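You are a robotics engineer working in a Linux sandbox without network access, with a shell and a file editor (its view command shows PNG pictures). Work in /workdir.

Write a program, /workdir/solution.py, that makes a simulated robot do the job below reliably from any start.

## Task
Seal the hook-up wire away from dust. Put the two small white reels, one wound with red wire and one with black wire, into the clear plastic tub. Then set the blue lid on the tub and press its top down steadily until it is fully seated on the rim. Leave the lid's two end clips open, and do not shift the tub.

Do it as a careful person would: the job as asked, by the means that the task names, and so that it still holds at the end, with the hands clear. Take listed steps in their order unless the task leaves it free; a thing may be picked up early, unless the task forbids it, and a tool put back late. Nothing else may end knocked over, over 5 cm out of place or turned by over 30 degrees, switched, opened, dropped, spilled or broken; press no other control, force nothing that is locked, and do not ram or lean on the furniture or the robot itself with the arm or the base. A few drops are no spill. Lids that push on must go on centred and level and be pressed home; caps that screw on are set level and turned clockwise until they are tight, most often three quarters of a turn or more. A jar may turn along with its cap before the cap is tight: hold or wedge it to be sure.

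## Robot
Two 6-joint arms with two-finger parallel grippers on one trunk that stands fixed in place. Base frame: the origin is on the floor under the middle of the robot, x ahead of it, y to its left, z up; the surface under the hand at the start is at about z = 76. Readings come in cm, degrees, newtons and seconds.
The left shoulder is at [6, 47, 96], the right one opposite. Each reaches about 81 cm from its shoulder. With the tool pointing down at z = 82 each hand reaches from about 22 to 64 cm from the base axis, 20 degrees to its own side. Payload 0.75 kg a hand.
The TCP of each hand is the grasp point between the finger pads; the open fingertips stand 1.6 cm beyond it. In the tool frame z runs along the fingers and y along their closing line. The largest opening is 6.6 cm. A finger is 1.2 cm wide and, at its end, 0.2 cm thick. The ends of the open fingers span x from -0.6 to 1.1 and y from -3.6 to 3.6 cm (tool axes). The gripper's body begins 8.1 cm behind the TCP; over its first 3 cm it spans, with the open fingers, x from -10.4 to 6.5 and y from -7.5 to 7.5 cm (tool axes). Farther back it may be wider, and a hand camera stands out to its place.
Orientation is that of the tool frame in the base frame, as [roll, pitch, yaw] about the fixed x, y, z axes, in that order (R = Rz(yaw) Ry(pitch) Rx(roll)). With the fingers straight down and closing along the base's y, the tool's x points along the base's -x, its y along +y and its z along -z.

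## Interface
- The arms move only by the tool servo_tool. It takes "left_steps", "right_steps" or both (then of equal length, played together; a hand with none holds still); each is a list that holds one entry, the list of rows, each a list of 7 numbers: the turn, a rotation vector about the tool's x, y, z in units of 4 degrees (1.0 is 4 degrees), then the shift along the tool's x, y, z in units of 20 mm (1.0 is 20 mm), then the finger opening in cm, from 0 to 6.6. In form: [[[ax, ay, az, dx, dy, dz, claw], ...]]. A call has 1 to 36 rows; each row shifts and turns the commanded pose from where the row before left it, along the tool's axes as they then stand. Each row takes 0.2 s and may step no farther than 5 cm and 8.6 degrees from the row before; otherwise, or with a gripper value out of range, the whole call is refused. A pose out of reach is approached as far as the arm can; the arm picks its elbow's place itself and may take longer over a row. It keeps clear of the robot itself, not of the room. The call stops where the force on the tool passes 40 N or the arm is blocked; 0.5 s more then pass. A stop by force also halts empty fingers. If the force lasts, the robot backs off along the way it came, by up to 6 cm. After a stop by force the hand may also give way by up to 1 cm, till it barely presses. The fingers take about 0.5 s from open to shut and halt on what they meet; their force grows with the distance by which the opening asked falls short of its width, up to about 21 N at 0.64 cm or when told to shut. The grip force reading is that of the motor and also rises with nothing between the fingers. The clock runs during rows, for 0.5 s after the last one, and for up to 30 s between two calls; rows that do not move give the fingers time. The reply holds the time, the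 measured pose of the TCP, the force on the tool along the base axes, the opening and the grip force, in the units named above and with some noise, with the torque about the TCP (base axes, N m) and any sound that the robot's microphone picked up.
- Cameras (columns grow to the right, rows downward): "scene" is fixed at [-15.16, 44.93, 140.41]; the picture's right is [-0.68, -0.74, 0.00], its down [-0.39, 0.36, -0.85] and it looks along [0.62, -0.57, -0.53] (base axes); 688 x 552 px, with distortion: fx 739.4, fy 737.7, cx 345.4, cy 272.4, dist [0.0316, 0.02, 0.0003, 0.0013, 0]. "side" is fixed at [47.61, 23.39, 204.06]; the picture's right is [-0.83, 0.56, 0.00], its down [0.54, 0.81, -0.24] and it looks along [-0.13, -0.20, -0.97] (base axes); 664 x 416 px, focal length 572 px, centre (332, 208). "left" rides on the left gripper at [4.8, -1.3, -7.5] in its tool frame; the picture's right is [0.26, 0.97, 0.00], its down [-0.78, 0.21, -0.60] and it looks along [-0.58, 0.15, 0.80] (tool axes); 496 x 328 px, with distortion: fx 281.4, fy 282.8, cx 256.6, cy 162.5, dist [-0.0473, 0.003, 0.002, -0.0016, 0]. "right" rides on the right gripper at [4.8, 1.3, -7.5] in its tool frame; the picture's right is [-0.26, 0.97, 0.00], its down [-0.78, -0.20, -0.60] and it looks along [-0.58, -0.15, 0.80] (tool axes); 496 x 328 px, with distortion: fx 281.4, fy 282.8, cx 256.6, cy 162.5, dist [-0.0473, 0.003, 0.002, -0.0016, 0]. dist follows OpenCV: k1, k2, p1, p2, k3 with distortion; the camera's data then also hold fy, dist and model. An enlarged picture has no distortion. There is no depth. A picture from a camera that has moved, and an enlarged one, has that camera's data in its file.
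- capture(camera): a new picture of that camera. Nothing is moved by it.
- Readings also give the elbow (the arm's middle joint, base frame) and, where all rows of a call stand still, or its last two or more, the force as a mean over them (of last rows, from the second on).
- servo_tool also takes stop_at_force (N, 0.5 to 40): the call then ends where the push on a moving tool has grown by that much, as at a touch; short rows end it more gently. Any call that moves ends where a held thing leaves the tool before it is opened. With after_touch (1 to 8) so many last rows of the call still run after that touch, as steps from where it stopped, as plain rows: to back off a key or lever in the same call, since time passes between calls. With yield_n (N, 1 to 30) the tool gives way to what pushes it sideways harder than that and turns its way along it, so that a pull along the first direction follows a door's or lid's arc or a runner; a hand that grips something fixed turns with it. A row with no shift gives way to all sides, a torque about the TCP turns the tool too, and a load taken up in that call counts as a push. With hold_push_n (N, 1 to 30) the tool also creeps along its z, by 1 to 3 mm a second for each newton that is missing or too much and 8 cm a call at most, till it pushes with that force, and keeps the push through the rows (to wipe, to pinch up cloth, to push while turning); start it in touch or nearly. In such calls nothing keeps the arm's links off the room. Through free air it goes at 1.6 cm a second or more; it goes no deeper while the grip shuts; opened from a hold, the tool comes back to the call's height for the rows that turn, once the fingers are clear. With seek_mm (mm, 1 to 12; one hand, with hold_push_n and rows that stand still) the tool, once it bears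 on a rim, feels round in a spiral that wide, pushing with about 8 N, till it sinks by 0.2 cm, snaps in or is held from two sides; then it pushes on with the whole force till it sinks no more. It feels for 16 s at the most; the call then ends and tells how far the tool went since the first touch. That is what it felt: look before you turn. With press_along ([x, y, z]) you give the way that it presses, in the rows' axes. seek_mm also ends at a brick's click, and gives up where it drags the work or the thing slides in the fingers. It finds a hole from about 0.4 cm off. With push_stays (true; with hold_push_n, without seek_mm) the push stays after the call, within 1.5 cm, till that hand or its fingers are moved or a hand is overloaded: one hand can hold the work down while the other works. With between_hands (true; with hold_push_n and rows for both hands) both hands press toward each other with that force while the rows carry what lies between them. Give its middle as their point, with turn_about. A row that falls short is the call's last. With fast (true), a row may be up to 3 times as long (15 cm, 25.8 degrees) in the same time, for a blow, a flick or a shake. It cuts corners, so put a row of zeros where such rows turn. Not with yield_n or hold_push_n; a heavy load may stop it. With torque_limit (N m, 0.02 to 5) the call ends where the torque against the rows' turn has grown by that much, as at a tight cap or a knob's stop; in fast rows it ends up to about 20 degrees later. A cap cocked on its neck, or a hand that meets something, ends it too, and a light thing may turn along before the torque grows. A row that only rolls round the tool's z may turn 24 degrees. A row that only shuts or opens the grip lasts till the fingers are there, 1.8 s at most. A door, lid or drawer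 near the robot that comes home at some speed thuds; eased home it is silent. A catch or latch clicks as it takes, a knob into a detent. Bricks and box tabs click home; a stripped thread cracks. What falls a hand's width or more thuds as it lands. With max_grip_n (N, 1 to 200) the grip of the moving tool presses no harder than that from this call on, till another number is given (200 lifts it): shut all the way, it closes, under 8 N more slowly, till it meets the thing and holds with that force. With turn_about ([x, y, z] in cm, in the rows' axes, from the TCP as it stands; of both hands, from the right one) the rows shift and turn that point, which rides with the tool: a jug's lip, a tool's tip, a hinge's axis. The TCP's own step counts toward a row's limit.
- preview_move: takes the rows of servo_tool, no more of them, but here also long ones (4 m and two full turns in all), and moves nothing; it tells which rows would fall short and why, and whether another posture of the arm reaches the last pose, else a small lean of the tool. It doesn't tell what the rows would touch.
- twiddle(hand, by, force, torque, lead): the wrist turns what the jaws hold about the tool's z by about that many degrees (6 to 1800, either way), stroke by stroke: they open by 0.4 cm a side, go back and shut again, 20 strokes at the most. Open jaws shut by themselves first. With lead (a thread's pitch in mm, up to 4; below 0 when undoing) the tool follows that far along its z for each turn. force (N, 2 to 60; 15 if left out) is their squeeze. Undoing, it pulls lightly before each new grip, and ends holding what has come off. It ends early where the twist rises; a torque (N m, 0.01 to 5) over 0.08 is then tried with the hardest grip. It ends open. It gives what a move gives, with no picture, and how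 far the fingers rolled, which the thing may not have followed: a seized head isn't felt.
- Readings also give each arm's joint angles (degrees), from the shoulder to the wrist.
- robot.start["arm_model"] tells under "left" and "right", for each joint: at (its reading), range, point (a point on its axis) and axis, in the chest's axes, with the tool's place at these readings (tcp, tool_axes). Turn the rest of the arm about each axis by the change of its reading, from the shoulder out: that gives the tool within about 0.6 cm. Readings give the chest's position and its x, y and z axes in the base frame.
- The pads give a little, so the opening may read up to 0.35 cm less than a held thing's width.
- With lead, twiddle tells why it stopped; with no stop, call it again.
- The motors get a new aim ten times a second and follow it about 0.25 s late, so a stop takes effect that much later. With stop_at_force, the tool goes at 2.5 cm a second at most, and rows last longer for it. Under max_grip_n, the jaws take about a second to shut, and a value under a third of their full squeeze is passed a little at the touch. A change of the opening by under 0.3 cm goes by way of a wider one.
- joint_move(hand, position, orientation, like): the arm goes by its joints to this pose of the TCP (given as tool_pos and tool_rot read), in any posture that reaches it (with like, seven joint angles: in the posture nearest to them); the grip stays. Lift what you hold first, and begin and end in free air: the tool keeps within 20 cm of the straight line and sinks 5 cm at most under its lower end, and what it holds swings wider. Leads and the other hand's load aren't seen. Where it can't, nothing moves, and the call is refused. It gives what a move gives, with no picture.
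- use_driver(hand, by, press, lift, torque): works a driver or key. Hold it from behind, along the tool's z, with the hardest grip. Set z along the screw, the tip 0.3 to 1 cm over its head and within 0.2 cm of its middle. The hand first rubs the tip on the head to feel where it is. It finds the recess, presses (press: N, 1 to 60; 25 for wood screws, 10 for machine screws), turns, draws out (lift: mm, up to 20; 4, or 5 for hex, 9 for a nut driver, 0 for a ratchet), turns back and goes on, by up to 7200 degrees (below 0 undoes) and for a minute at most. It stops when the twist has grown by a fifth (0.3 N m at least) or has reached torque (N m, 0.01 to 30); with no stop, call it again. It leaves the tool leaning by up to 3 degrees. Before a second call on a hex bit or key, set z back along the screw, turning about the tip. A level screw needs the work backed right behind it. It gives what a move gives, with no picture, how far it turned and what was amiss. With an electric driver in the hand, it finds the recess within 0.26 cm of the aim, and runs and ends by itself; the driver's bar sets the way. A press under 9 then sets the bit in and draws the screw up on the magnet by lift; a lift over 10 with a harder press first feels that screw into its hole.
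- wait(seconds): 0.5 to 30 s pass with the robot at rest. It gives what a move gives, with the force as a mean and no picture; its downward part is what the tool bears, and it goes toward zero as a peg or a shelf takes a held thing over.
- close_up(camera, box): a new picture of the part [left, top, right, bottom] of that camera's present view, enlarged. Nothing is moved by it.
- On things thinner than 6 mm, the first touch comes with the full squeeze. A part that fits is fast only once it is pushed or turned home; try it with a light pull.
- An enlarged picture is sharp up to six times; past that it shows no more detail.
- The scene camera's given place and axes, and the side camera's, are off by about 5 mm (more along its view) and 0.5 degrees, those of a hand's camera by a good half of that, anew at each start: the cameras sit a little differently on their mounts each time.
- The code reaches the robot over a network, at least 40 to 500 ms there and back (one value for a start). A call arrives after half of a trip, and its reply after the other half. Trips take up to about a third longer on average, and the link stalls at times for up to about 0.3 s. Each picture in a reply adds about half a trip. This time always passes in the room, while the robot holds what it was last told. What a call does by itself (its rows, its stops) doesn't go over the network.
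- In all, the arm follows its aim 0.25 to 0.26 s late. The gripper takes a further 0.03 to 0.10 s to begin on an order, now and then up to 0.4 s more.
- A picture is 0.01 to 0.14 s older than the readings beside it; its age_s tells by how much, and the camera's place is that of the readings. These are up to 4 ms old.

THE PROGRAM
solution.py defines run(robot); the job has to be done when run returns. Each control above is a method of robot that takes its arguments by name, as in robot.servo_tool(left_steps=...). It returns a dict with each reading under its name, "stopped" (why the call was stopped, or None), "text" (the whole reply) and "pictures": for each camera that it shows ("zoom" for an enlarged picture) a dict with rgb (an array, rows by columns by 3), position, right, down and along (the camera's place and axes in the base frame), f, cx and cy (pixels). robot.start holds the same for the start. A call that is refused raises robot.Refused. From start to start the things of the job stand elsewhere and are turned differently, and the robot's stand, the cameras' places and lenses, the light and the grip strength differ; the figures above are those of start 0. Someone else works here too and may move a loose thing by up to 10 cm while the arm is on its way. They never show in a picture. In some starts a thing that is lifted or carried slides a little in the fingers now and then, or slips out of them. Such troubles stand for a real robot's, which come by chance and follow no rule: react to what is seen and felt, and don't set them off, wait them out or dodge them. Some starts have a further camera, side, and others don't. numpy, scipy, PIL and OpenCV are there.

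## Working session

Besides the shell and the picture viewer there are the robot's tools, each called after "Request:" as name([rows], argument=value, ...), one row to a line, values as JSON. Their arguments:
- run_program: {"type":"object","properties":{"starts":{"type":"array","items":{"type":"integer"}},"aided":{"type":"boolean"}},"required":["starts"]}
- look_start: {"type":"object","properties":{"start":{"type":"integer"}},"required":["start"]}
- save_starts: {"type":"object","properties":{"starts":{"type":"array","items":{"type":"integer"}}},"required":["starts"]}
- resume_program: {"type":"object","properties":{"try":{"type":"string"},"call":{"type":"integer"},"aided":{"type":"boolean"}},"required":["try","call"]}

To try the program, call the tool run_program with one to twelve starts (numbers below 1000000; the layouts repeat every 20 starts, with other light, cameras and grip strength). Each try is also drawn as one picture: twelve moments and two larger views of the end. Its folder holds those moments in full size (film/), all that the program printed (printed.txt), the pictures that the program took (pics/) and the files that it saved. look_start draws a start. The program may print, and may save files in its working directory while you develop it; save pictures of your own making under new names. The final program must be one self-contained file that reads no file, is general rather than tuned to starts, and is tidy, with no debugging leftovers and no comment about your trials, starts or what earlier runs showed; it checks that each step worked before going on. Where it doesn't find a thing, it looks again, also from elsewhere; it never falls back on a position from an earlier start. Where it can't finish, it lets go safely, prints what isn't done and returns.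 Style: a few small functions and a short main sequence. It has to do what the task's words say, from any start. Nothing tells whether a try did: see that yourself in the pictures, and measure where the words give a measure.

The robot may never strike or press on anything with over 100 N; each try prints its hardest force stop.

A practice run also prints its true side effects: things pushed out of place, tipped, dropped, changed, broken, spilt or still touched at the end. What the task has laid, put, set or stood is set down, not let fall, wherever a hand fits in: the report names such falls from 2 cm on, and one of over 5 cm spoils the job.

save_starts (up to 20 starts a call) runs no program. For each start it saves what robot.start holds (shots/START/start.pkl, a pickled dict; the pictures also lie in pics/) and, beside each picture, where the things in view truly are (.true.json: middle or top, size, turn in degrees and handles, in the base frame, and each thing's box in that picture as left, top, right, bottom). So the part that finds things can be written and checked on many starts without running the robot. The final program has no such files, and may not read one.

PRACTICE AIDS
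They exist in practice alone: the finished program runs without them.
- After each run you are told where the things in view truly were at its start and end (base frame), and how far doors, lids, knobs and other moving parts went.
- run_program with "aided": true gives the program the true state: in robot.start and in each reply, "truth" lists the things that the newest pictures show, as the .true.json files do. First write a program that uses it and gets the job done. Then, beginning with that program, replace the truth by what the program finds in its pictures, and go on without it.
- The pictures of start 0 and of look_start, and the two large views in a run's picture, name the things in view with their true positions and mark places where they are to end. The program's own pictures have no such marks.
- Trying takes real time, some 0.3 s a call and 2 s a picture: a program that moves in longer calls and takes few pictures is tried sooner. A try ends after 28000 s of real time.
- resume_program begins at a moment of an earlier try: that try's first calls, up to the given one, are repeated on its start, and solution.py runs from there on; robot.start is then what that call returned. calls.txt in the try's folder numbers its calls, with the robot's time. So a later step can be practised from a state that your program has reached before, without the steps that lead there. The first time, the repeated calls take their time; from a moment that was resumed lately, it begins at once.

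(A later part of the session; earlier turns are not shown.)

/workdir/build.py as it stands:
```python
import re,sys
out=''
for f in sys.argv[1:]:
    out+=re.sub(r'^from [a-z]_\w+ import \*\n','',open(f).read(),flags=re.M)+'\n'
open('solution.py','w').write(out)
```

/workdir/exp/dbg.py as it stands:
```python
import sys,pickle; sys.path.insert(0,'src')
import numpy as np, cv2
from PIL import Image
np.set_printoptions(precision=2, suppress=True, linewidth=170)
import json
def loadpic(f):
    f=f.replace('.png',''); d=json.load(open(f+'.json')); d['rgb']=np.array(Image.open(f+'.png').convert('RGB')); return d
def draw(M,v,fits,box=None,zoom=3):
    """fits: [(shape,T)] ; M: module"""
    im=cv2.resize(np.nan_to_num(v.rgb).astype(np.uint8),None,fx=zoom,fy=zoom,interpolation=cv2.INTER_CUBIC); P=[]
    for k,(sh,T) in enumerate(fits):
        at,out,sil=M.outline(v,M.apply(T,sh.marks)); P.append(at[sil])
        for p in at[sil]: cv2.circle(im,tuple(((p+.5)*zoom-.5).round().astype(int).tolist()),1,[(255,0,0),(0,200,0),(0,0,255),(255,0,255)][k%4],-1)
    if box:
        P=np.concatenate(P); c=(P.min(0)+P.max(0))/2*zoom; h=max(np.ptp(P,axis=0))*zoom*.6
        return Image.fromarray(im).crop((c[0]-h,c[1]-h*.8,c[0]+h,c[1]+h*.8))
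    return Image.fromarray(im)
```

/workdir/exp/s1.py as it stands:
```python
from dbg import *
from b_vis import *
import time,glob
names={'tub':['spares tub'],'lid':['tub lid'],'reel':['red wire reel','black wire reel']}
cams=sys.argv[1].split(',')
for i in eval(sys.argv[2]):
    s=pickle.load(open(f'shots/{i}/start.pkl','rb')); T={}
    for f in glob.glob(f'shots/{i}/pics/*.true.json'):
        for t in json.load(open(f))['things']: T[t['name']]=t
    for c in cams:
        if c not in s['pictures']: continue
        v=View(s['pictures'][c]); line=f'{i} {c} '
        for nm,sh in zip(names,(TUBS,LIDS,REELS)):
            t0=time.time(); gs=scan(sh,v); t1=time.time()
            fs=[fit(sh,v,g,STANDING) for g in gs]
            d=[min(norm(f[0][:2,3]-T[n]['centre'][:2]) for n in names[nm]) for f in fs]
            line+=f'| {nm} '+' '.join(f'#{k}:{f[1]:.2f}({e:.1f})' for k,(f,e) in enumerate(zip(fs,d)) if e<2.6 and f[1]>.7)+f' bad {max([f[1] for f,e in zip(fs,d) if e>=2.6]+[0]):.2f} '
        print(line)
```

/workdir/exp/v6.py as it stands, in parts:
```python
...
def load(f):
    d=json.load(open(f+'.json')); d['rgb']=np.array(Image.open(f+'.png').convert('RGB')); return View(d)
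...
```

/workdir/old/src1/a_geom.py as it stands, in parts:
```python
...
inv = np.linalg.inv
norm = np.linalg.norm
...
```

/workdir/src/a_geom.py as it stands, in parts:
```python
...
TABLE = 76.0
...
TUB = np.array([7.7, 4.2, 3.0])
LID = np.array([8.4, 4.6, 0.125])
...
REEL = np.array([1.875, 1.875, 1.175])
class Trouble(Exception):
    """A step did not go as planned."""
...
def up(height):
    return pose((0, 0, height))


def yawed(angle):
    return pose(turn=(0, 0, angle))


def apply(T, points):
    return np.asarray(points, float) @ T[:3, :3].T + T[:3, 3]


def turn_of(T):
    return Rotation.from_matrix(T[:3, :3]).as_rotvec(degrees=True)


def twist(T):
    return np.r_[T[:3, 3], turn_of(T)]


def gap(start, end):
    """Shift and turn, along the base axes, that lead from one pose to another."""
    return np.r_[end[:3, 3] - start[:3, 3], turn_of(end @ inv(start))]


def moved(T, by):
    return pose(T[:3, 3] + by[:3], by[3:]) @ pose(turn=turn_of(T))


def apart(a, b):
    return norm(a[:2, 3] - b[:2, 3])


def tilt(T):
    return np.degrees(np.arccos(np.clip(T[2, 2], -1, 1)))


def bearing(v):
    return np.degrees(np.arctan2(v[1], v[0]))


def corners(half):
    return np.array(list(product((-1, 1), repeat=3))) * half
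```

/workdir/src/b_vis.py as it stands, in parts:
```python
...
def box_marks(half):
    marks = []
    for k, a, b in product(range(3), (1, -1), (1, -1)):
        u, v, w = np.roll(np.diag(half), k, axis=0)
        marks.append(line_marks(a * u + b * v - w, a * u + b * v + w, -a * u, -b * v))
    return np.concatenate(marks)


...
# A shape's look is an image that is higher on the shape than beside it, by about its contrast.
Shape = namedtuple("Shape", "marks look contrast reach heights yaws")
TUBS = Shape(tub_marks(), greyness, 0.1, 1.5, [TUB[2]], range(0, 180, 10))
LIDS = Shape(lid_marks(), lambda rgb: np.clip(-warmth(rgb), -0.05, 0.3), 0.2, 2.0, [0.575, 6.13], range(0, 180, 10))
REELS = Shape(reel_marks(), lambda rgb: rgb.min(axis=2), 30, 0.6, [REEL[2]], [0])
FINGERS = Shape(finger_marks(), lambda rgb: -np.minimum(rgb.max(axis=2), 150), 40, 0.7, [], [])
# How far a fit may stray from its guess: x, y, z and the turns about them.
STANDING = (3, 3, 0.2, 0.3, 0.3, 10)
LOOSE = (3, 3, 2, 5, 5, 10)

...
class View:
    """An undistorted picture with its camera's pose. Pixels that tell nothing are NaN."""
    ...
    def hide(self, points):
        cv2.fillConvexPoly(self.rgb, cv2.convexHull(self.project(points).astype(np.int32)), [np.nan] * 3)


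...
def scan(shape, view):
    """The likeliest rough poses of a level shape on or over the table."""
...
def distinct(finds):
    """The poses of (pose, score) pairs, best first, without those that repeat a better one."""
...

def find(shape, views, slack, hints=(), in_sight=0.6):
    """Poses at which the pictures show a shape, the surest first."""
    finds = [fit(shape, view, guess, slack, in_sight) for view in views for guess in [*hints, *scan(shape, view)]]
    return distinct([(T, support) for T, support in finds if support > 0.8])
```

```bash
cd /workdir && python3 - <<'EOF'
s=open('src/b_vis.py').read()
a=s.index('def find(shape')
s=s[:a]+'''def find(shape, view, slack, hints=(), in_sight=0.6):
    """Poses at which the picture shows a shape, the surest first."""
    finds = [fit(shape, view, guess, slack, in_sight) for guess in [*hints, *scan(shape, view)]]
    return distinct([(T, support) for T, support in finds if support > 0.8])


def track(shape, view, last, slack, within, in_sight=0.6):
    """The pose of a thing that should be within so many cm of where it last was."""
    finds = [T for T in find(shape, view, slack, [last], in_sight) if apart(T, last) < within]
    if not finds:
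        raise Trouble(f"the {shape.name} is not where it was")
    return finds[0] if finds[0][:, 0] @ last[:, 0] > 0 else finds[0] @ yawed(180)

'''
s=s.replace('"marks look contrast','"name marks look contrast').replace('Shape(tub_marks','Shape("tub", tub_marks').replace('Shape(lid_marks','Shape("lid", lid_marks').replace('Shape(reel_marks','Shape("reel", reel_marks').replace('Shape(finger_marks','Shape("fingers", finger_marks')
s=s.replace('LOOSE = (','LEVEL = (3, 3, 1, 0.3, 0.3, 0.3)\nLOOSE = (')
open('src/b_vis.py','w').write(s)
EOF
cat > src/c_hand.py <<'EOF'
from b_vis import *
# ---------------------------------------------------------------- hands
# A hand's frame lies between its fingertips, with z up the fingers and x the way its camera looks.

TIPS = pose((0.42, 0, 1.55), (0, 180, 0))
OPEN, SHUT = 6.6, 0.0
REACH, WRIST = 58.5, 21.5
# For each joint: how far its aim leads it when it starts to turn either way, how much further
# the aim may run ahead of a joint that sticks, and its stiffness in N m / rad.
PLAY = np.array([[-0.12, -1.4, -0.25, -0.12, -0.3, -0.12], [0.12, 0.3, 0.4, 0.08, 0.15, 0.12]])
STRAIN = np.array([0.5, 1.3, 0.9, 0.7, 0.9, 0.7])
STIFFNESS = np.array([43, 265, 227, 10, 37, 10])


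def finger_bounds(height, opening):
    """Half width and half span of the pair of fingers at a height over their tips."""
    return 0.5 + 0.4 * height, opening / 2 + 0.2 + np.minimum(0.5 * height, 2.6)


class Hand:
    def __init__(self, robot, side):
        self.robot, self.side, self.reply = robot, side, robot.start
        self.model = robot.start["arm_model"][side]
        self.chest = np.array(robot.start["chest position"])
        self.shoulder = self.chest + self.model["point"][1]
        self.aim, self.opening, self.heard_snap = self.reading(), OPEN, False
        self.error = np.zeros(6)  # from where the motors say the hand is to where it is seen to be
        self.mount = None  # the camera's pose in the hand's frame
        self.taken_from = None  # where the hand gripped what it holds

    def read(self, name):
        return self.reply[f"{self.side}_{name}"]

    def reading(self):
        turn = Rotation.from_euler("xyz", self.read("tool_rot"), degrees=True).as_rotvec(degrees=True)
        return pose(self.read("tool_pos"), turn) @ TIPS

    def pose(self):
        return moved(self.reading(), self.error)

    def holds(self):
        return self.opening == SHUT and self.read("opening") > 1

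    def overreach(self, T):
        """The shift by which the wrist would lie beyond the arm's reach."""
        arm = apply(T, (0, 0, WRIST)) - self.shoulder
        return arm * max(0, 1 - REACH / norm(arm))

    def jacobian(self):
        T, columns, tips = pose(self.chest), [], self.reading()[:3, 3]
        for axis, point, zero, angle in zip(*map(self.model.get, ("axis", "point", "at")), self.read("joint angles")):
            if any(axis):
                way = T[:3, :3] @ axis
                columns.append([*np.radians(np.cross(way, tips - apply(T, point))), *way])
                T = T @ pose(point, np.multiply(axis, angle - zero)) @ inv(pose(point))
        return np.transpose(columns)

    def send(self, aim, step=2.5):
        """Move the arm's aim in a straight line, by so many cm a row."""
        start, end = twist(self.aim), twist(aim)
        count = int(max(norm((end - start)[:3]), norm((end - start)[3:]) / 3) / step) + 1
        path = [pose(p[:3], p[3:]) @ inv(TIPS) for p in np.linspace(start, end, count + 1)]
        steps = [twist(inv(a) @ b) for a, b in zip(path, path[1:])]
        rows = [np.r_[s[3:] / 4, s[:3] / 2, self.opening].tolist() for s in steps]
        for k in range(0, count, 36):
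            self.reply = self.robot.servo_tool(**{f"{self.side}_steps": [rows[k:k + 36]]})
            self.heard_snap |= "snap" in self.reply["text"]
            if self.reply["stopped"]:
                self.aim = self.reading()
                raise Trouble(f"the {self.side} arm stopped: {self.reply['stopped']}")
        self.aim = aim

    def go(self, target, within=0.7, step=2.5, tries=8):
        """Bring the hand to a pose, leading each joint by as much as its friction takes."""
        target = moved(target, -self.error)
        for _ in range(tries):
            way, J = gap(self.reading(), target), self.jacobian()
            distance = max(norm(way[:3]), norm(way[3:]) / 5)
            if distance < within:
                return
            need, lag = solve(J, way), solve(J, gap(self.reading(), self.aim))
            least = np.where(need > 0.04, PLAY[1], PLAY[0] - STRAIN)
            most = np.where(need < -0.04, PLAY[0], PLAY[1] + STRAIN)
            self.send(moved(target, J @ np.clip(lag, least, most)), min(step, 0.3 + distance / 3))
        if norm(gap(self.reading(), target)[:3]) > within + 0.8:
            raise Trouble(f"the {self.side} hand did not get where it was sent")

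    def hover(self, target, step=2.5):
        """Go to a pose in free air, or as near to it as the arm reaches."""
        self.go(pose(-self.overreach(moved(target, -self.error)) * (1, 1, 0)) @ target, step=step, tries=3)

    def withdraw(self):
        """Back out along the fingers until the hand is well above the tub's rim."""
        T = self.pose()
        if T[2, 3] < TABLE + 9:
            self.hover(T @ up((TABLE + 11 - T[2, 3]) / T[2, 2]), step=1)

    def park(self):
        side = np.sign(self.shoulder[1])
        self.withdraw()
        self.hover(pose((28, 36 * side, TABLE + 26), (0, 0, -50 * side)))

    def grip(self, opening):
        self.opening = opening
        self.send(self.aim)

    def view(self):
        """A picture from the hand's camera, without the fingers. The first one tells how the camera sits."""
        view = View(self.robot.capture(camera=self.side)["pictures"][self.side])
        if self.mount is None:
            self.mount = inv(fit(FINGERS, view, self.reading(), [0.3] * 6)[0]) @ view.pose
        view.pose = self.pose() @ self.mount
        heights = np.array([-0.1, 5.2, 7])
        width, span = finger_bounds(heights, self.read("opening"))
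        inner = 0 * span + self.read("opening") / 2 - 0.1
        finger = np.concatenate([np.c_[x, y, heights] for x in (width, -width) for y in (inner, span)])
        for side in (1, -1):
            view.hide(apply(self.pose(), finger * (1, side, 1)))
        return view

    def align(self, view, tub, slack, within, in_sight):
        """Learn the hand's error from where its camera sees the tub."""
        seen = track(TUBS, view, tub, slack, within, in_sight)
        error = gap(self.reading(), tub @ inv(seen) @ self.pose())
        if norm(error[:3]) > 4 or norm(error[3:]) > 12:
            raise Trouble("the tub is not where it was")
        self.error, view.pose = error, tub @ inv(seen) @ view.pose

EOF
cat > src/d_task.py <<'EOF'
from c_hand import *
# ---------------------------------------------------------------- planning

CLIP_GRIP = pose((-9.63, 0, -0.22), (0, -15, 0))  # across an end clip, in the lid's frame
AROUND_REEL, OFF_REEL = 5.6, 4.5  # finger openings
LEANS = [pose(turn=(x, y, 0)) for x in (0, 12, -12, 24, -24) for y in (0, 10, -10, -20, -28) if np.hypot(x, y) < 32]
TUB_EDGES = box_marks(TUB)[:, 0]
Plan = namedtuple("Plan", "merit pose")


def clearance(T, points, opening):
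    """How far the nearest point lies outside the fingers and body of a hand at T."""
    x, y, z = apply(inv(T), points).T
    width, span = finger_bounds(z, opening)
    fingers = np.max([abs(x) - width, abs(y) - span, -z], axis=0)
    body = np.max([abs(x - 2.35) - 8.45, abs(y) - 7.5, 9.65 - z], axis=0)
    return np.minimum(fingers, body).min()


def choose(hand, options, obstacles, opening, liking=lambda T: 0):
    """The best of some hand poses: in reach, clear of the obstacles, upright and facing away from the shoulder."""
    def merit(T):
        facing = abs((bearing(T[:, 0]) - bearing(T[:3, 3] - hand.shoulder) + 180) % 360 - 180)
        if facing > 115 or abs(bearing(T[:, 0])) > 165:
            return -np.inf
        short = norm(hand.overreach(T)) + norm(hand.overreach(T @ up(7)))
        return np.tanh(clearance(T, obstacles, opening)) - short - tilt(T) / 150 - facing / 1000 + liking(T)

    return max((Plan(merit(T), T) for T in options), key=lambda plan: plan.merit)


def plan_reel_grip(bench, hand, reel):
    options = [reel @ yawed(yaw) @ pose(turn=(0, lean, 0)) @ up(-0.3)
               for yaw in range(0, 360, 10) for lean in (0, 10, -10, -20, -30)]
    others = [apply(other, REELS.marks[:, 0]) for other in bench.loose if apart(other, reel) > 3]
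    obstacles = np.concatenate([bench.tub_edges(), apply(bench.lid, LIDS.marks[:, 0]), *others])
    return choose(hand, options, obstacles, AROUND_REEL)


def plan_reel_release(bench, hand):
    """A hand pose inside the tub; the first reel goes towards an end, to leave room for the second."""
    options = [bench.tub @ pose((x, y, 1.6 - TUB[2]), (0, 0, yaw)) @ lean
               for x, y, yaw in product(range(-4, 5), (0, 0.7, -0.7, 1.4, -1.4), (90, -90)) for lean in LEANS]
    inside = np.concatenate([TUB_EDGES * (0.98, 0.96, 1), *(apply(reel, REELS.marks[:, 0]) for reel in bench.stowed)])
    return choose(hand, options, apply(bench.tub, inside), OFF_REEL, lambda T: apart(T, bench.tub) / 8)


def plan_clip_grip(bench, hand, lid):
    return choose(hand, [lid @ yawed(end) @ CLIP_GRIP for end in (0, 180)], bench.tub_edges(), OPEN)


def seat(bench, hand):
    """The lid's pose on the tub, turned the way round that suits the hand."""
    return plan_clip_grip(bench, hand, bench.tub @ up(TUB[2] + LID[2])).pose @ inv(CLIP_GRIP)


# ---------------------------------------------------------------- the bench

class Bench:
    """What is known of the things: the tub, the lid, the loose reels and, in the tub's frame, the stowed ones."""

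    def __init__(self, robot):
        self.robot, self.hands = robot, [Hand(robot, "left"), Hand(robot, "right")]
        self.tub, self.lid, self.loose, self.stowed = None, None, [], []

    def tub_edges(self):
        return apply(self.tub, TUB_EDGES * (1.08, 1, 1))  # with the ledges at its ends

    def views(self):
        for camera in ("scene", "side"):
            if camera in self.robot.start["pictures"]:
                yield View(self.robot.capture(camera=camera)["pictures"][camera]), STANDING
        for hand in self.hands:
            yield hand.view(), LOOSE

    def survey(self):
        for hand in self.hands:
            hand.park()
        tubs, lids, reels = [], [], []
        for view, slack in self.views():
            tubs = tubs or find(TUBS, view, slack, [] if self.tub is None else [self.tub], 0.4)
            lids = lids or find(LIDS, view, slack) or find(LIDS, view, LOOSE)
            reels = distinct([(reel, 0) for reel in reels + find(REELS, view, slack)])
            loose = [reel for reel in reels if tubs and not is_in(reel, tubs[0])]
            if tubs and lids and len(loose) + len(self.stowed) >= 2:
                self.tub, self.lid = standing(tubs[0], TUB), lids[0]
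                self.loose = [standing(reel, REEL) for reel in loose]
                return
        raise Trouble("cannot find " + ("the tub" if not tubs else "the lid" if not lids else "a reel"))


def standing(T, half):
    return pose((*T[:2, 3], TABLE + half[2]), (0, 0, bearing(T[:, 0])))


def is_in(reel, tub):
    return np.all(abs((inv(tub) @ reel)[:2, 3]) < TUB[:2])


# ---------------------------------------------------------------- the steps

def inspect(bench, hand, height=7):
    """Look along the tub from over its end, and align the hand with it."""
    hand.grip(OPEN)
    hand.hover(seat(bench, hand) @ up(height) @ CLIP_GRIP)
    view = hand.view()
    hand.align(view, bench.tub, LOOSE, 6, 0.3)
    return view


def count_reels(bench, hand):
    reels = find(REELS, inspect(bench, hand), STANDING)
    bench.stowed = [inv(bench.tub) @ reel for reel in reels if is_in(reel, bench.tub)]


def pick_up(bench, hand, shape, thing, plan, slack, opening):
    """Close in on a thing, looking at it on the way, and lift it. Returns the hand's pose in its frame."""
    for _ in range(4):
        grip = inv(thing) @ plan(bench, hand, thing).pose
        hand.hover(thing @ grip @ pose((-2, 0, 11)))
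        before, thing = thing, track(shape, hand.view(), thing, slack, 5)
        if apart(thing @ grip, before @ grip) < 1.2:
            break
    hand.opening = opening
    hand.hover(thing @ grip @ up(8))
    hand.go(thing @ grip @ up(3.5), 0.3, step=1)
    thing = track(shape, hand.view(), thing, slack, 1.5)
    hand.go(thing @ grip @ up(1.8), 0.15)
    hand.go(thing @ grip, 0.12, tries=3)
    hand.grip(SHUT)
    hand.taken_from = hand.pose()
    hand.withdraw()
    if not hand.holds():
        raise Trouble(f"the {shape.name} is not in the hand")
    return grip


def stow_reel(bench):
    def ease(hand, reel):
        return min(plan_reel_grip(bench, hand, reel).merit, plan_reel_release(bench, hand).merit)

    jobs = [(max(bench.hands, key=lambda hand: ease(hand, reel)), reel) for reel in bench.loose]
    hand, reel = min(jobs, key=lambda job: plan_reel_release(bench, job[0]).merit)
    count_reels(bench, hand)
    grip = pick_up(bench, hand, REELS, reel, plan_reel_grip, LEVEL, AROUND_REEL)
    release = plan_reel_release(bench, hand).pose
    hand.hover(pose(bench.tub[:3, 3], turn_of(release)) @ pose((-5, 0, 10.5)), step=1.5)
    view = hand.view()
    hand.align(view, bench.tub, LOOSE, 3, 0.3)
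    grip = inv(track(REELS, view, hand.pose() @ inv(grip), LOOSE, 2)) @ hand.pose()
    reel = release @ inv(grip)
    lowest = reel[2, 3] - REEL[2] * reel[2, 2] - REEL[0] * norm(reel[:2, 2])
    release = up(TABLE + 0.5 - lowest) @ release
    hand.hover(release @ up(8), step=1.5)
    for height in (6, 3, 1.2, 0):
        hand.go(release @ up(height), 0.2, step=0.7, tries=3)
    hand.grip(OFF_REEL)
    hand.go(release @ up(2), 0.5, step=0.5, tries=2)
    hand.withdraw()
    count_reels(bench, hand)


def lid_is_home(bench, hand):
    view = inspect(bench, hand, 4)
    bench.lid = track(LIDS, view, bench.lid, LOOSE, 5)
    off = inv(bench.tub @ up(TUB[2] + LID[2])) @ bench.lid
    print('HOME', twist(off))
    return np.all(abs(apply(off, corners(LID))) < LID + 0.3)


def set_lid(bench, hand):
    count_reels(bench, hand)
    inspect(bench, hand, 2)
    hand.withdraw()
    grip = pick_up(bench, hand, LIDS, bench.lid, plan_clip_grip, LOOSE, OPEN)
    home, grip = seat(bench, hand), CLIP_GRIP
    hand.hover(home @ up(6) @ grip, step=1.2)
    for height in (3, 1.5, 0.9):
        hand.go(home @ up(height) @ grip, height / 10, step=0.7)
        view = hand.view()
        hand.align(view, bench.tub, LEVEL, 1.5, 0.15)
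        grip = inv(track(LIDS, view, hand.pose() @ inv(grip), LOOSE, 3, 0.4)) @ hand.pose()
    for height in (0.7, 0.35):
        hand.go(home @ up(height) @ grip, 0.08, step=0.5)
    hand.grip(OPEN)
    bench.lid = home
    hand.withdraw()


def press_lid(bench, hand):
    top = seat(bench, hand) @ up(0.6)
    start = choose(hand, [top @ lean for lean in LEANS], bench.tub_edges(), SHUT).pose
    hand.grip(SHUT)
    hand.hover(start @ up(4))
    hand.go(start, 0.2, step=0.7, tries=3)
    J, rest = hand.jacobian(), hand.aim
    per_newton = -J @ np.degrees(np.degrees(J[2]) / 100 / STIFFNESS)
    for force in (6, 12, 18, 23, 28, 32):
        hand.send(moved(rest, force * per_newton), step=0.2)
        print('PRESS', force, hand.read('wrist_force'), twist(inv(top) @ hand.pose())[:3], hand.heard_snap)
        if hand.heard_snap and force > 20:
            break
    bench.robot.wait(seconds=3)
    hand.send(moved(rest, -18 * per_newton), step=0.4)
    hand.withdraw()


def run(robot):
    bench = Bench(robot)
    for _ in range(8):
        try:
            bench.survey()
            if bench.loose:
                stow_reel(bench)
                continue
            hand = max(bench.hands, key=lambda hand: sum(plan_clip_grip(bench, hand, T).merit for T in (bench.lid, bench.tub @ up(3.2))))
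            if apart(bench.lid, bench.tub) > 2 or not lid_is_home(bench, hand):
                set_lid(bench, hand)
                if not lid_is_home(bench, hand):
                    raise Trouble("the lid lies askew")
            press_lid(bench, hand)
            if lid_is_home(bench, hand) and hand.heard_snap:
                hand.park()
                print("done")
                return
        except Trouble as trouble:
            print("TROUBLE", trouble)
            for hand in bench.hands:
                if hand.holds():
                    hand.withdraw()
                    hand.hover(hand.taken_from @ up(11), step=1.5)
                    hand.go(hand.taken_from @ up(2), 0.3, step=1)
                    hand.go(hand.taken_from @ up(0.3), 0.3, tries=2)
                    hand.grip(AROUND_REEL)
    print("not done")
EOF
cat > exp/hook.py <<'EOF'

# ======== debug hooks
import builtins, time as _time, traceback, pickle
np.set_printoptions(precision=2, suppress=True, linewidth=200)
_log=open('log.txt','w'); _S={'n':0,'t':0,'truth':{}}
def print(*a):
    builtins.print(f"[{_S['n']} {_S['t']:.0f}]",*a,file=_log,flush=True)
class _R:
    def __init__(s,r): s.r=r; s.start=r.start; s.Refused=r.Refused; s.note(r.start)
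    def note(s,r):
        _S['t']=r.get('time',_S['t'])
        for t in r.get('truth') or []:
            n=t['name']
            if n in ('tub lid','spares tub','red wire reel','black wire reel'):
                v=np.array([*t['centre'],t['yaw'],t['tilt']]); o=_S['truth'].get(n)
                if o is None or norm((v-o)[:3])>(.15 if n=='spares tub' else 1.5): print('   true',n,v); _S['truth'][n]=v
    def __getattr__(s,k):
        def f(**a):
            r=getattr(s.r,k)(**a); _S['n']+=1; s.note(r)
            if k=='servo_tool':
                x=[l for l in r['text'].split('\n') if not l.startswith(('left','right','chest','time','stops so'))]
                if x: print('!!',x)
            return r
        return f
_views=[]
_find=find
def find(shape,view,slack,hints=(),in_sight=0.6):
    global fit
    real=fit; rec=[]
    def spy(*a,**k): r=real(*a,**k); rec.append(r); return r
    fit=spy
    try: out=_find(shape,view,slack,hints,in_sight)
    finally: fit=real
    print('find',shape.name,' '.join(f'{s:.2f}' for T,s in rec),*[twist(T) for T in out],*(['d',gap(hints[0],out[0])[:3]] if len(hints) and out else []))
    _views.append(dict(n=_S['n'],shape=shape.name,pose=view.pose.copy(),slack=slack,hints=hints,in_sight=in_sight,rec=rec,mask=np.packbits(np.isnan(view.rgb[...,0])))); pickle.dump(_views,open('views.pkl','wb'))
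    return out
_align=Hand.align
def _al(s,*a,**k):
    e=s.error; r=_align(s,*a,**k); print('align',s.side,s.error,'change',s.error-e); return r
Hand.align=_al
_go=Hand.go
def _g(s,target,within=0.7,*a,**k):
    n=_S['n']; _go(s,target,within,*a,**k); w=gap(s.pose(),target)
    if max(norm(w[:3]),norm(w[3:])/5)>within+.1: print('go short',_S['n']-n,within,w,twist(target))
Hand.go=_g
_grip=Hand.grip
def _gr(s,o):
    b=s.opening; _grip(s,o)
    if b!=o: print('grip',s.side,o,s.read('opening'),twist(s.pose()))
Hand.grip=_gr
_run=run
def run(robot):
    t=_time.process_time()
    try: _run(_R(robot))
    except Exception: print(traceback.format_exc()); builtins.print('CRASH')
    print('cpu',_time.process_time()-t)
EOF
cat > mk.sh <<'EOF'
python3 build.py src/a_geom.py src/b_vis.py src/c_hand.py src/d_task.py "$@"
EOF
cat > exp/p1.py <<'EOF'
from dbg import *
from d_task import *
import glob,time,types
for i in range(20):
    s=pickle.load(open(f'shots/{i}/start.pkl','rb')); T={}
    for f in glob.glob(f'shots/{i}/pics/*.true.json'):
        for t in json.load(open(f))['things']:
            if 'yaw' in t: T[t['name']]=pose(t['centre'],(0,0,t['yaw']))
    b=Bench(types.SimpleNamespace(start=s)); b.tub=T['spares tub']; b.lid=up(.27)@T['tub lid']; b.loose=[T['red wire reel'],T['black wire reel']]
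    line=f'{i}'; t0=time.time()
    while b.loose:
        ease=lambda hand,reel: min(plan_reel_grip(b, hand, reel).merit, plan_reel_release(b, hand).merit)
        jobs = [(max(b.hands, key=lambda hand: ease(hand, reel)), reel) for reel in b.loose]
        h, reel = min(jobs, key=lambda job: plan_reel_release(b, job[0]).merit)
        g=plan_reel_grip(b,h,reel); r=plan_reel_release(b,h); rel=inv(b.tub)@r.pose
        line+=f' | {h.side[0]} pick m{g.merit:.2f} c{clearance(g.pose,b.tub_edges(),5.6):.1f} t{tilt(g.pose):.0f} put {rel[:2,3]} t{tilt(rel):.0f} c{clearance(rel,TUB_EDGES*(.98,.96,1),4.5):.1f} o{norm(h.overreach(r.pose)):.1f}'
        if b.stowed: line+=f' r{clearance(rel,apply(b.stowed[0],REELS.marks[:,0]),4.5):.1f} d{apart(rel,b.stowed[0]):.1f}'
        b.stowed.append(pose((*rel[:2,3],-1.6))); b.loose=[x for x in b.loose if x is not reel]
    print(line,[[round(plan_clip_grip(b, h, T).merit,1) for T in (b.lid, b.tub @ up(3.2))] for h in b.hands].__repr__().replace('np.float64',''),f'{time.time()-t0:.1f}s')
EOF
python3 exp/p1.py
```

```text
0 | r pick m0.99 c3.8 t0 put [-1.   1.4] t26 c0.5 o0.1 | l pick m0.95 c2.6 t0 put [ 4.  -1.4] t12 c-0.1 o0.0 r0.2 d5.7 [[(0.9), (0.6)], [(0.9), (0.6)]] 2.1s
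1 | r pick m0.85 c1.9 t10 put [-3.   1.4] t16 c0.9 o0.0 | l pick m0.99 c4.6 t0 put [3.  0.7] t16 c0.7 o0.0 r0.6 d6.0 [[(0.9), (0.6)], [(0.9), (0.6)]] 1.9s
2 | r pick m1.00 c6.7 t0 put [ 4.  -0.7] t28 c-1.5 o0.0 | l pick m0.99 c4.6 t0 put [-3.  0.] t12 c1.2 o0.0 r1.4 d7.0 [[(-0.1), (0.6)], [(0.9), (-3.5)]] 1.9s
3 | r pick m1.00 c7.0 t0 put [-4.   1.4] t20 c-1.5 o0.0 | l pick m0.92 c1.9 t0 put [ 3.  -1.4] t16 c0.9 o0.0 r1.1 d7.5 [[(0.8), (0.6)], [(0.9), (-1.9)]] 1.4s
4 | r pick m0.98 c2.7 t0 put [-3.   1.4] t16 c0.9 o0.0 | r pick m0.81 c1.9 t20 put [2. 0.] t10 c0.6 o0.0 r0.4 d5.2 [[(0.9), (0.6)], [(0.9), (0.6)]] 1.3s
5 | l pick m0.84 c2.5 t20 put [3. 0.] t12 c1.2 o0.0 | l pick m0.95 c4.6 t0 put [-2.  -1.4] t0 c0.4 o0.0 r0.2 d5.2 [[(0.9), (0.6)], [(0.9), (0.6)]] 1.3s
6 | r pick m1.00 c4.0 t0 put [-2.   1.4] t26 c0.5 o0.0 | l pick m0.97 c4.6 t0 put [4.  0.7] t12 c0.2 o0.0 r0.5 d6.0 [[(0.9), (0.6)], [(0.9), (0.6)]] 1.3s
7 | r pick m0.99 c2.9 t0 put [ 1.  -1.4] t26 c0.5 o0.0 | l pick m0.98 c2.3 t0 put [3.  1.4] t0 c-0.1 o0.0 r0.0 d3.4 [[(0.9), (0.6)], [(0.9), (0.6)]] 1.4s
8 | l pick m0.81 c2.2 t20 put [-3. -0.] t12 c1.2 o0.0 | l pick m1.00 c6.3 t0 put [3.  0.7] t12 c0.6 o0.0 r0.5 d6.0 [[(0.8), (0.5)], [(-91.2), (-115.2)]] 1.7s
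9 | l pick m0.77 c2.5 t30 put [ 3. -0.] t12 c1.2 o0.0 | l pick m0.99 c2.9 t0 put [-3.   0.7] t16 c0.7 o0.0 r0.4 d6.0 [[(0.9), (0.6)], [(0.9), (0.6)]] 1.8s
10 | r pick m1.00 c4.6 t0 put [ 2.  -1.4] t26 c0.5 o0.0 | l pick m1.00 c3.8 t0 put [-4.  -1.4] t23 c-0.2 o0.0 r0.5 d6.0 [[(0.9), (0.6)], [(0.9), (0.6)]] 2.2s
11 | l pick m1.00 c3.8 t0 put [4.  1.4] t23 c-2.5 o0.0 | r pick m0.89 c1.8 t0 put [-3.  -1.4] t16 c0.9 o0.0 r1.1 d7.5 [[(0.9), (-5.6)], [(0.9), (0.6)]] 2.2s
12 | r pick m1.00 c4.6 t0 put [-2.   1.4] t26 c0.5 o0.0 | l pick m0.85 c1.9 t10 put [4.  0.7] t12 c0.2 o0.0 r0.5 d6.0 [[(0.9), (0.6)], [(0.9), (0.6)]] 2.2s
13 | l pick m0.80 c5.7 t30 put [ 3. -0.] t12 c1.2 o0.0 | l pick m0.90 c3.0 t0 put [-3.   0.7] t16 c0.7 o0.0 r0.4 d6.0 [[(0.8), (0.6)], [(0.1), (0.6)]] 2.2s
14 | l pick m1.00 c4.6 t0 put [4.  1.4] t26 c-2.6 o0.0 | r pick m0.98 c4.5 t0 put [-2.  -1.4] t10 c0.6 o0.0 r1.2 d6.6 [[(0.9), (-0.1)], [(0.9), (0.6)]] 2.2s
15 | r pick m1.00 c7.0 t0 put [4.  1.4] t24 c-2.5 o0.0 | l pick m0.98 c3.3 t0 put [-3.  0.] t12 c1.2 o0.0 r1.4 d7.1 [[(0.8), (0.5)], [(0.9), (0.6)]] 2.4s
16 | r pick m1.00 c8.3 t0 put [ 0.  -1.4] t26 c-0.1 o0.0 | l pick m0.94 c3.2 t0 put [2.  1.4] t0 c0.4 o0.0 r0.0 d3.4 [[(0.9), (0.5)], [(0.9), (0.6)]] 2.4s
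17 | r pick m1.00 c4.6 t0 put [-2.   1.4] t26 c0.5 o0.0 | l pick m0.91 c1.9 t0 put [4.  0.7] t12 c0.2 o0.0 r0.5 d6.0 [[(0.9), (0.6)], [(0.9), (0.6)]] 2.2s
18 | l pick m0.80 c3.8 t30 put [3. 0.] t12 c1.2 o0.0 | l pick m0.90 c2.1 t0 put [-2.  -1.4] t0 c0.4 o0.0 r0.2 d5.2 [[(0.9), (0.6)], [(0.9), (0.5)]] 2.0s
19 | l pick m0.87 c2.3 t10 put [-1.  -1.4] t26 c0.5 o0.2 | r pick m0.81 c1.4 t0 put [4.  1.4] t12 c-0.1 o0.0 r0.2 d5.7 [[(0.9), (0.6)], [(0.9), (0.6)]] 1.9s
```

```bash
cd /workdir && python3 - <<'EOF'
s=open('src/d_task.py').read()
s=s.replace('np.tanh(clearance(T, obstacles, opening))','1 - np.exp(-clearance(T, obstacles, opening))')
s=s.replace('for y in (0, 10, -10, -20, -28)','for y in (0, -10, -20, -28)')
s=s.replace('''    options = [bench.tub @ pose((x, y, 1.6 - TUB[2]), (0, 0, yaw)) @ lean
               for x, y, yaw in product(range(-4, 5), (0, 0.7, -0.7, 1.4, -1.4), (90, -90)) for lean in LEANS]
''','''    spots = [pose((x, y, 1.6 - TUB[2])) for x, y in product(np.arange(-4, 4.1, 0.5), (0, 0.7, -0.7, 1.3, -1.3))]
    spots = [spot for spot in spots if all(apart(spot, reel) > 4.4 for reel in bench.stowed)]
    options = [bench.tub @ spot @ side @ lean for spot, side, lean in product(spots, map(yawed, (90, -90)), LEANS)]
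''')
s=s.replace('lambda T: apart(T, bench.tub) / 8','lambda T: 0 if bench.stowed else apart(T, bench.tub) / 6')
a=s.index('def stow_reel'); b=s.index('def lid_is_home')
s=s[:a]+'''def put_down(hand, target, opening):
    hand.hover(target @ up(9), step=1.5)
    for height in (6, 3, 1.2, 0):
        hand.go(target @ up(height), 0.2, step=0.7, tries=3)
    hand.grip(opening)
    hand.go(target @ up(2), 0.5, step=0.5, tries=2)
    hand.withdraw()


def stow_reel(bench):
    def ease(job):
        return min(plan_reel_grip(bench, *job).merit, releases[job[0]])

    releases = {hand: plan_reel_release(bench, hand).merit for hand in bench.hands}
    hand, reel = min((max(product(bench.hands, [reel]), key=ease) for reel in bench.loose), key=ease)
    print('JOB', hand.side, twist(reel), ease((hand, reel)))
    if ease((hand, reel)) < 0.1:
        hand = max(bench.hands, key=lambda hand: plan_reel_grip(bench, hand, reel).merit)
        inspect(bench, hand)
        pick_up(bench, hand, REELS, reel, plan_reel_grip, LEVEL, AROUND_REEL)
        put_down(hand, plan_reel_grip(bench, hand, up(1.4) @ standing(bench.lid, REEL)).pose, AROUND_REEL)
        return
    count_reels(bench, hand)
    grip = pick_up(bench, hand, REELS, reel, plan_reel_grip, LEVEL, AROUND_REEL)
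    release = plan_reel_release(bench, hand).pose
    hand.hover(pose(bench.tub[:3, 3], turn_of(release)) @ pose((-5, 0, 10.5)), step=1.5)
    view = hand.view()
    hand.align(view, bench.tub, LOOSE, 3, 0.3)
    grip = inv(track(REELS, view, hand.pose() @ inv(grip), LOOSE, 2)) @ hand.pose()
    reel = release @ inv(grip)
    lowest = reel[2, 3] - REEL[2] * reel[2, 2] - REEL[0] * norm(reel[:2, 2])
    put_down(hand, up(TABLE + 0.5 - lowest) @ release, OFF_REEL)
    count_reels(bench, hand)


'''+s[b:]
open('src/d_task.py','w').write(s)
EOF
sed -i 's/ put {rel/ put m{r.merit:.2f} {rel/; s/print(line,.*/print(line)/' exp/p1.py; python3 exp/p1.py; sh mk.sh exp/hook.py
```

```text
0 | r pick m0.97 c4.6 t0 put m0.44 [-1.   1.3] t26 c0.5 o0.0 | l pick m0.92 c3.5 t0 put m-0.11 [ 4.  -1.3] t12 c0.0 o0.0 r0.1 d5.6
1 | r pick m0.77 c2.8 t20 put m1.03 [-3.   1.3] t16 c1.0 o0.0 | l pick m0.96 c4.6 t0 put m0.26 [3.  0.7] t16 c0.7 o0.0 r0.5 d6.0
2 | r pick m1.00 c6.7 t0 put m-1.04 [ 0.5 -1.3] t31 c-0.7 o0.0 | l pick m0.98 c4.6 t0 put m-0.14 [-4.   1.3] t12 c0.0 o0.0 r-0.0 d5.2
3 | l pick m-0.79 c6.2 t30 put m1.06 [-3.  0.] t12 c1.2 o0.0 | l pick m0.84 c3.0 t10 put m0.27 [ 2.5 -1.3] t0 c0.4 o0.0 r0.7 d5.7
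4 | r pick m0.93 c3.0 t0 put m1.04 [-3.   1.3] t16 c1.0 o0.0 | r pick m0.70 c1.9 t20 put m0.29 [ 2.5 -1.3] t0 c0.4 o0.0 r0.9 d6.1
5 | l pick m0.75 c2.5 t20 put m1.07 [3. 0.] t12 c1.2 o0.0 | l pick m0.88 c2.8 t0 put m0.28 [-2.5  0. ] t0 c0.4 o0.0 r0.7 d5.5
6 | r pick m0.98 c4.0 t0 put m0.54 [-2.   1.3] t26 c0.5 o0.0 | l pick m0.94 c4.4 t0 put m0.04 [ 3.5 -0.7] t12 c0.6 o0.0 r0.2 d5.9
7 | r pick m0.97 c4.6 t0 put m0.46 [ 1.5 -1.3] t26 c0.5 o0.0 | l pick m0.92 c2.8 t0 put m-0.14 [-3.   1.3] t12 c0.0 o0.0 r-0.0 d5.2
8 | l pick m0.73 c2.2 t20 put m1.09 [-3. -0.] t12 c1.2 o0.0 | l pick m0.99 c6.3 t0 put m0.32 [3.5 0.7] t12 c0.6 o0.0 r0.9 d6.5
9 | l pick m0.70 c2.5 t30 put m1.08 [ 3. -0.] t12 c1.2 o0.0 | l pick m0.95 c3.3 t0 put m0.29 [-2.5  1.3] t0 c0.4 o0.0 r0.7 d5.7
10 | r pick m0.98 c4.6 t0 put m0.56 [ 2.  -1.3] t26 c0.5 o0.0 | l pick m0.97 c3.8 t0 put m-0.22 [-3.5  0. ] t16 c0.1 o0.2 r0.2 d5.7
11 | r pick m0.78 c1.8 t0 put m1.07 [3. 0.] t12 c1.2 o0.0 | r pick m-1.76 c0.2 t30 put m0.29 [-3.5  0.7] t12 c0.6 o0.0 r0.9 d6.5
12 | r pick m0.99 c4.6 t0 put m0.54 [-2.   1.3] t26 c0.5 o0.0 | l pick m0.76 c2.8 t20 put m0.04 [ 3.5 -0.7] t12 c0.6 o0.0 r0.2 d5.9
13 | l pick m0.78 c5.7 t30 put m1.08 [ 3. -0.] t12 c1.2 o0.0 | l pick m0.80 c3.0 t0 put m0.29 [-2.5  1.3] t0 c0.4 o0.0 r0.7 d5.7
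14 | l pick m0.99 c4.6 t0 put m-2.12 [ 0.5 -1.3] t31 c-0.7 o1.1 | r pick m0.91 c4.5 t0 put m-1.09 [-4.   0.7] t16 c-0.4 o0.0 r-0.2 d4.9
15 | r pick m1.00 c7.0 t0 put m-1.54 [0.5 1.3] t31 c-0.7 o0.5 | l pick m0.94 c2.9 t0 put m-0.12 [-4.  -1.3] t12 c0.0 o0.0 r-0.0 d5.2
16 | r pick m1.00 c8.3 t0 put m-0.10 [ 0.5 -1.3] t26 c0.3 o0.4 | l pick m0.86 c3.2 t0 put m-0.13 [-4.   1.3] t12 c0.0 o0.0 r-0.0 d5.2
17 | r pick m0.99 c4.6 t0 put m0.54 [-2.   1.3] t26 c0.5 o0.0 | l pick m0.81 c1.9 t0 put m0.04 [ 3.5 -0.7] t12 c0.6 o0.0 r0.2 d5.9
18 | l pick m0.77 c3.8 t30 put m1.06 [3. 0.] t12 c1.2 o0.0 | l pick m0.80 c2.5 t0 put m0.27 [-2.5  1.3] t0 c0.4 o0.0 r0.7 d5.7
19 | l pick m0.79 c2.3 t10 put m0.30 [-1.  -1.3] t26 c0.5 o0.1 | r pick m0.68 c1.6 t10 put m-0.10 [4.  1.3] t12 c0.0 o0.0 r0.1 d5.6
```

Request:
run_program(starts=[0], aided=true)

```text
start 0: the program ran to its end; ended at 434 s after 229 calls; force stops 1, the hardest at 40 N; side effects: none; picture: runs/010_start0/film.png
truly, at the start (base frame, cm): red wire reel middle [45.7, -16.0, 77.2], turned -177.0 degrees; spares tub middle [46.2, 3.7, 79.0], turned -75.0 degrees; black wire reel middle [47.9, 18.9, 77.2], turned -9.0 degrees; right lid clip middle [32.0, -4.5, 76.7], turned to 99.9 degrees (shut 0.0, open 100.0); tub lid middle [32.0, 5.0, 76.3], turned -90.0 degrees; left lid clip middle [32.0, 14.5, 76.7], turned to 99.9 degrees (shut 0.0, open 100.0); sponge middle [57.5, 2.5, 76.9]; transmitter bind button middle [62.4, 15.7, 80.2], slid to -0.0 (shut 0.0, open 0.2); steel parts dish middle [62.5, -34.0, 78.1], turned -90.0 degrees; red arming switch middle [63.6, 27.9, 81.4], turned to -22.0 degrees (shut -22.0, open 22.0); green power board middle [70.0, 0.0, 76.2], turned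 -84.0 degrees
truly, at the end (base frame, cm): red wire reel middle [46.1, -0.3, 77.4], turned 119.0 degrees; spares tub middle [47.0, -3.6, 79.0], turned -73.0 degrees; black wire reel middle [48.7, -6.3, 77.4], turned 44.0 degrees; left lid clip middle [43.4, 6.1, 82.7], turned to 99.9 degrees (shut 0.0, open 100.0); tub lid middle [46.3, -2.9, 82.3], turned -72.0 degrees; sponge middle [57.5, 2.5, 76.9]; right lid clip middle [49.2, -12.0, 82.7], turned to 100.0 degrees (shut 0.0, open 100.0); transmitter bind button middle [62.4, 15.7, 80.2], slid to -0.0 (shut 0.0, open 0.2); yaw stick middle [68.1, 15.9, 82.3], turned to 0.0 degrees (shut -26.0, open 26.0); green power board middle [70.0, 0.0, 76.2], turned -84.0 degrees; transmitter power switch middle [68.3, 20.9, 81.4], turned to -22.0 degrees (shut -22.0, open 22.0); radio transmitter middle [71.9, 20.4, 78.3], turned -98.0 degrees; red arming switch middle [63.6, 27.9, 81.4], turned to -22.0 degrees (shut -22.0, open 22.0); throttle stick middle [68.1, 26.0, 81.9], turned to -26.0 degrees (shut -26.0, open 26.0); soldering iron middle [78.8, -15.5, 80.4], turned -90.0 degrees; solder spool middle [82.6, 6.5, 77.4], turned -90.0 degrees
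truly, parts that move: right lid clip turns from 0 (shut) to 100 (open) degrees: 99.9 at the start, 99.9 to 100 on the way, 100 at the end; left lid clip turns from 0 (shut) to 100 (open) degrees: 99.9 at the start, 96.9 to 100 on the way, 99.9 at the end; transmitter bind button slides from 0 (shut) to 2 (open) mm: -0 at the start, -0 to -0 on the way, -0 at the end; red arming switch turns from -22 (shut) to 22 (open) degrees: -22 at the start, -22 to -22 on the way, -22 at the end; yaw stick turns from -26 (shut) to 26 (open) degrees: 0 at the start, 0 to 0 on the way, 0 at the end; fourth motor turns from 0 (shut) to 360 (open) degrees: 0 at the start, 0 to 0 on the way, 0 at the end; flux remover spray trigger turns from 0 (shut) to 20 (open) degrees: -0 at the start, -0 to -0 on the way, -0 at the end; throttle stick turns from -26 (shut) to 26 (open) degrees: -26 at the start, -26 to -26 on the way, -26 at the end
```

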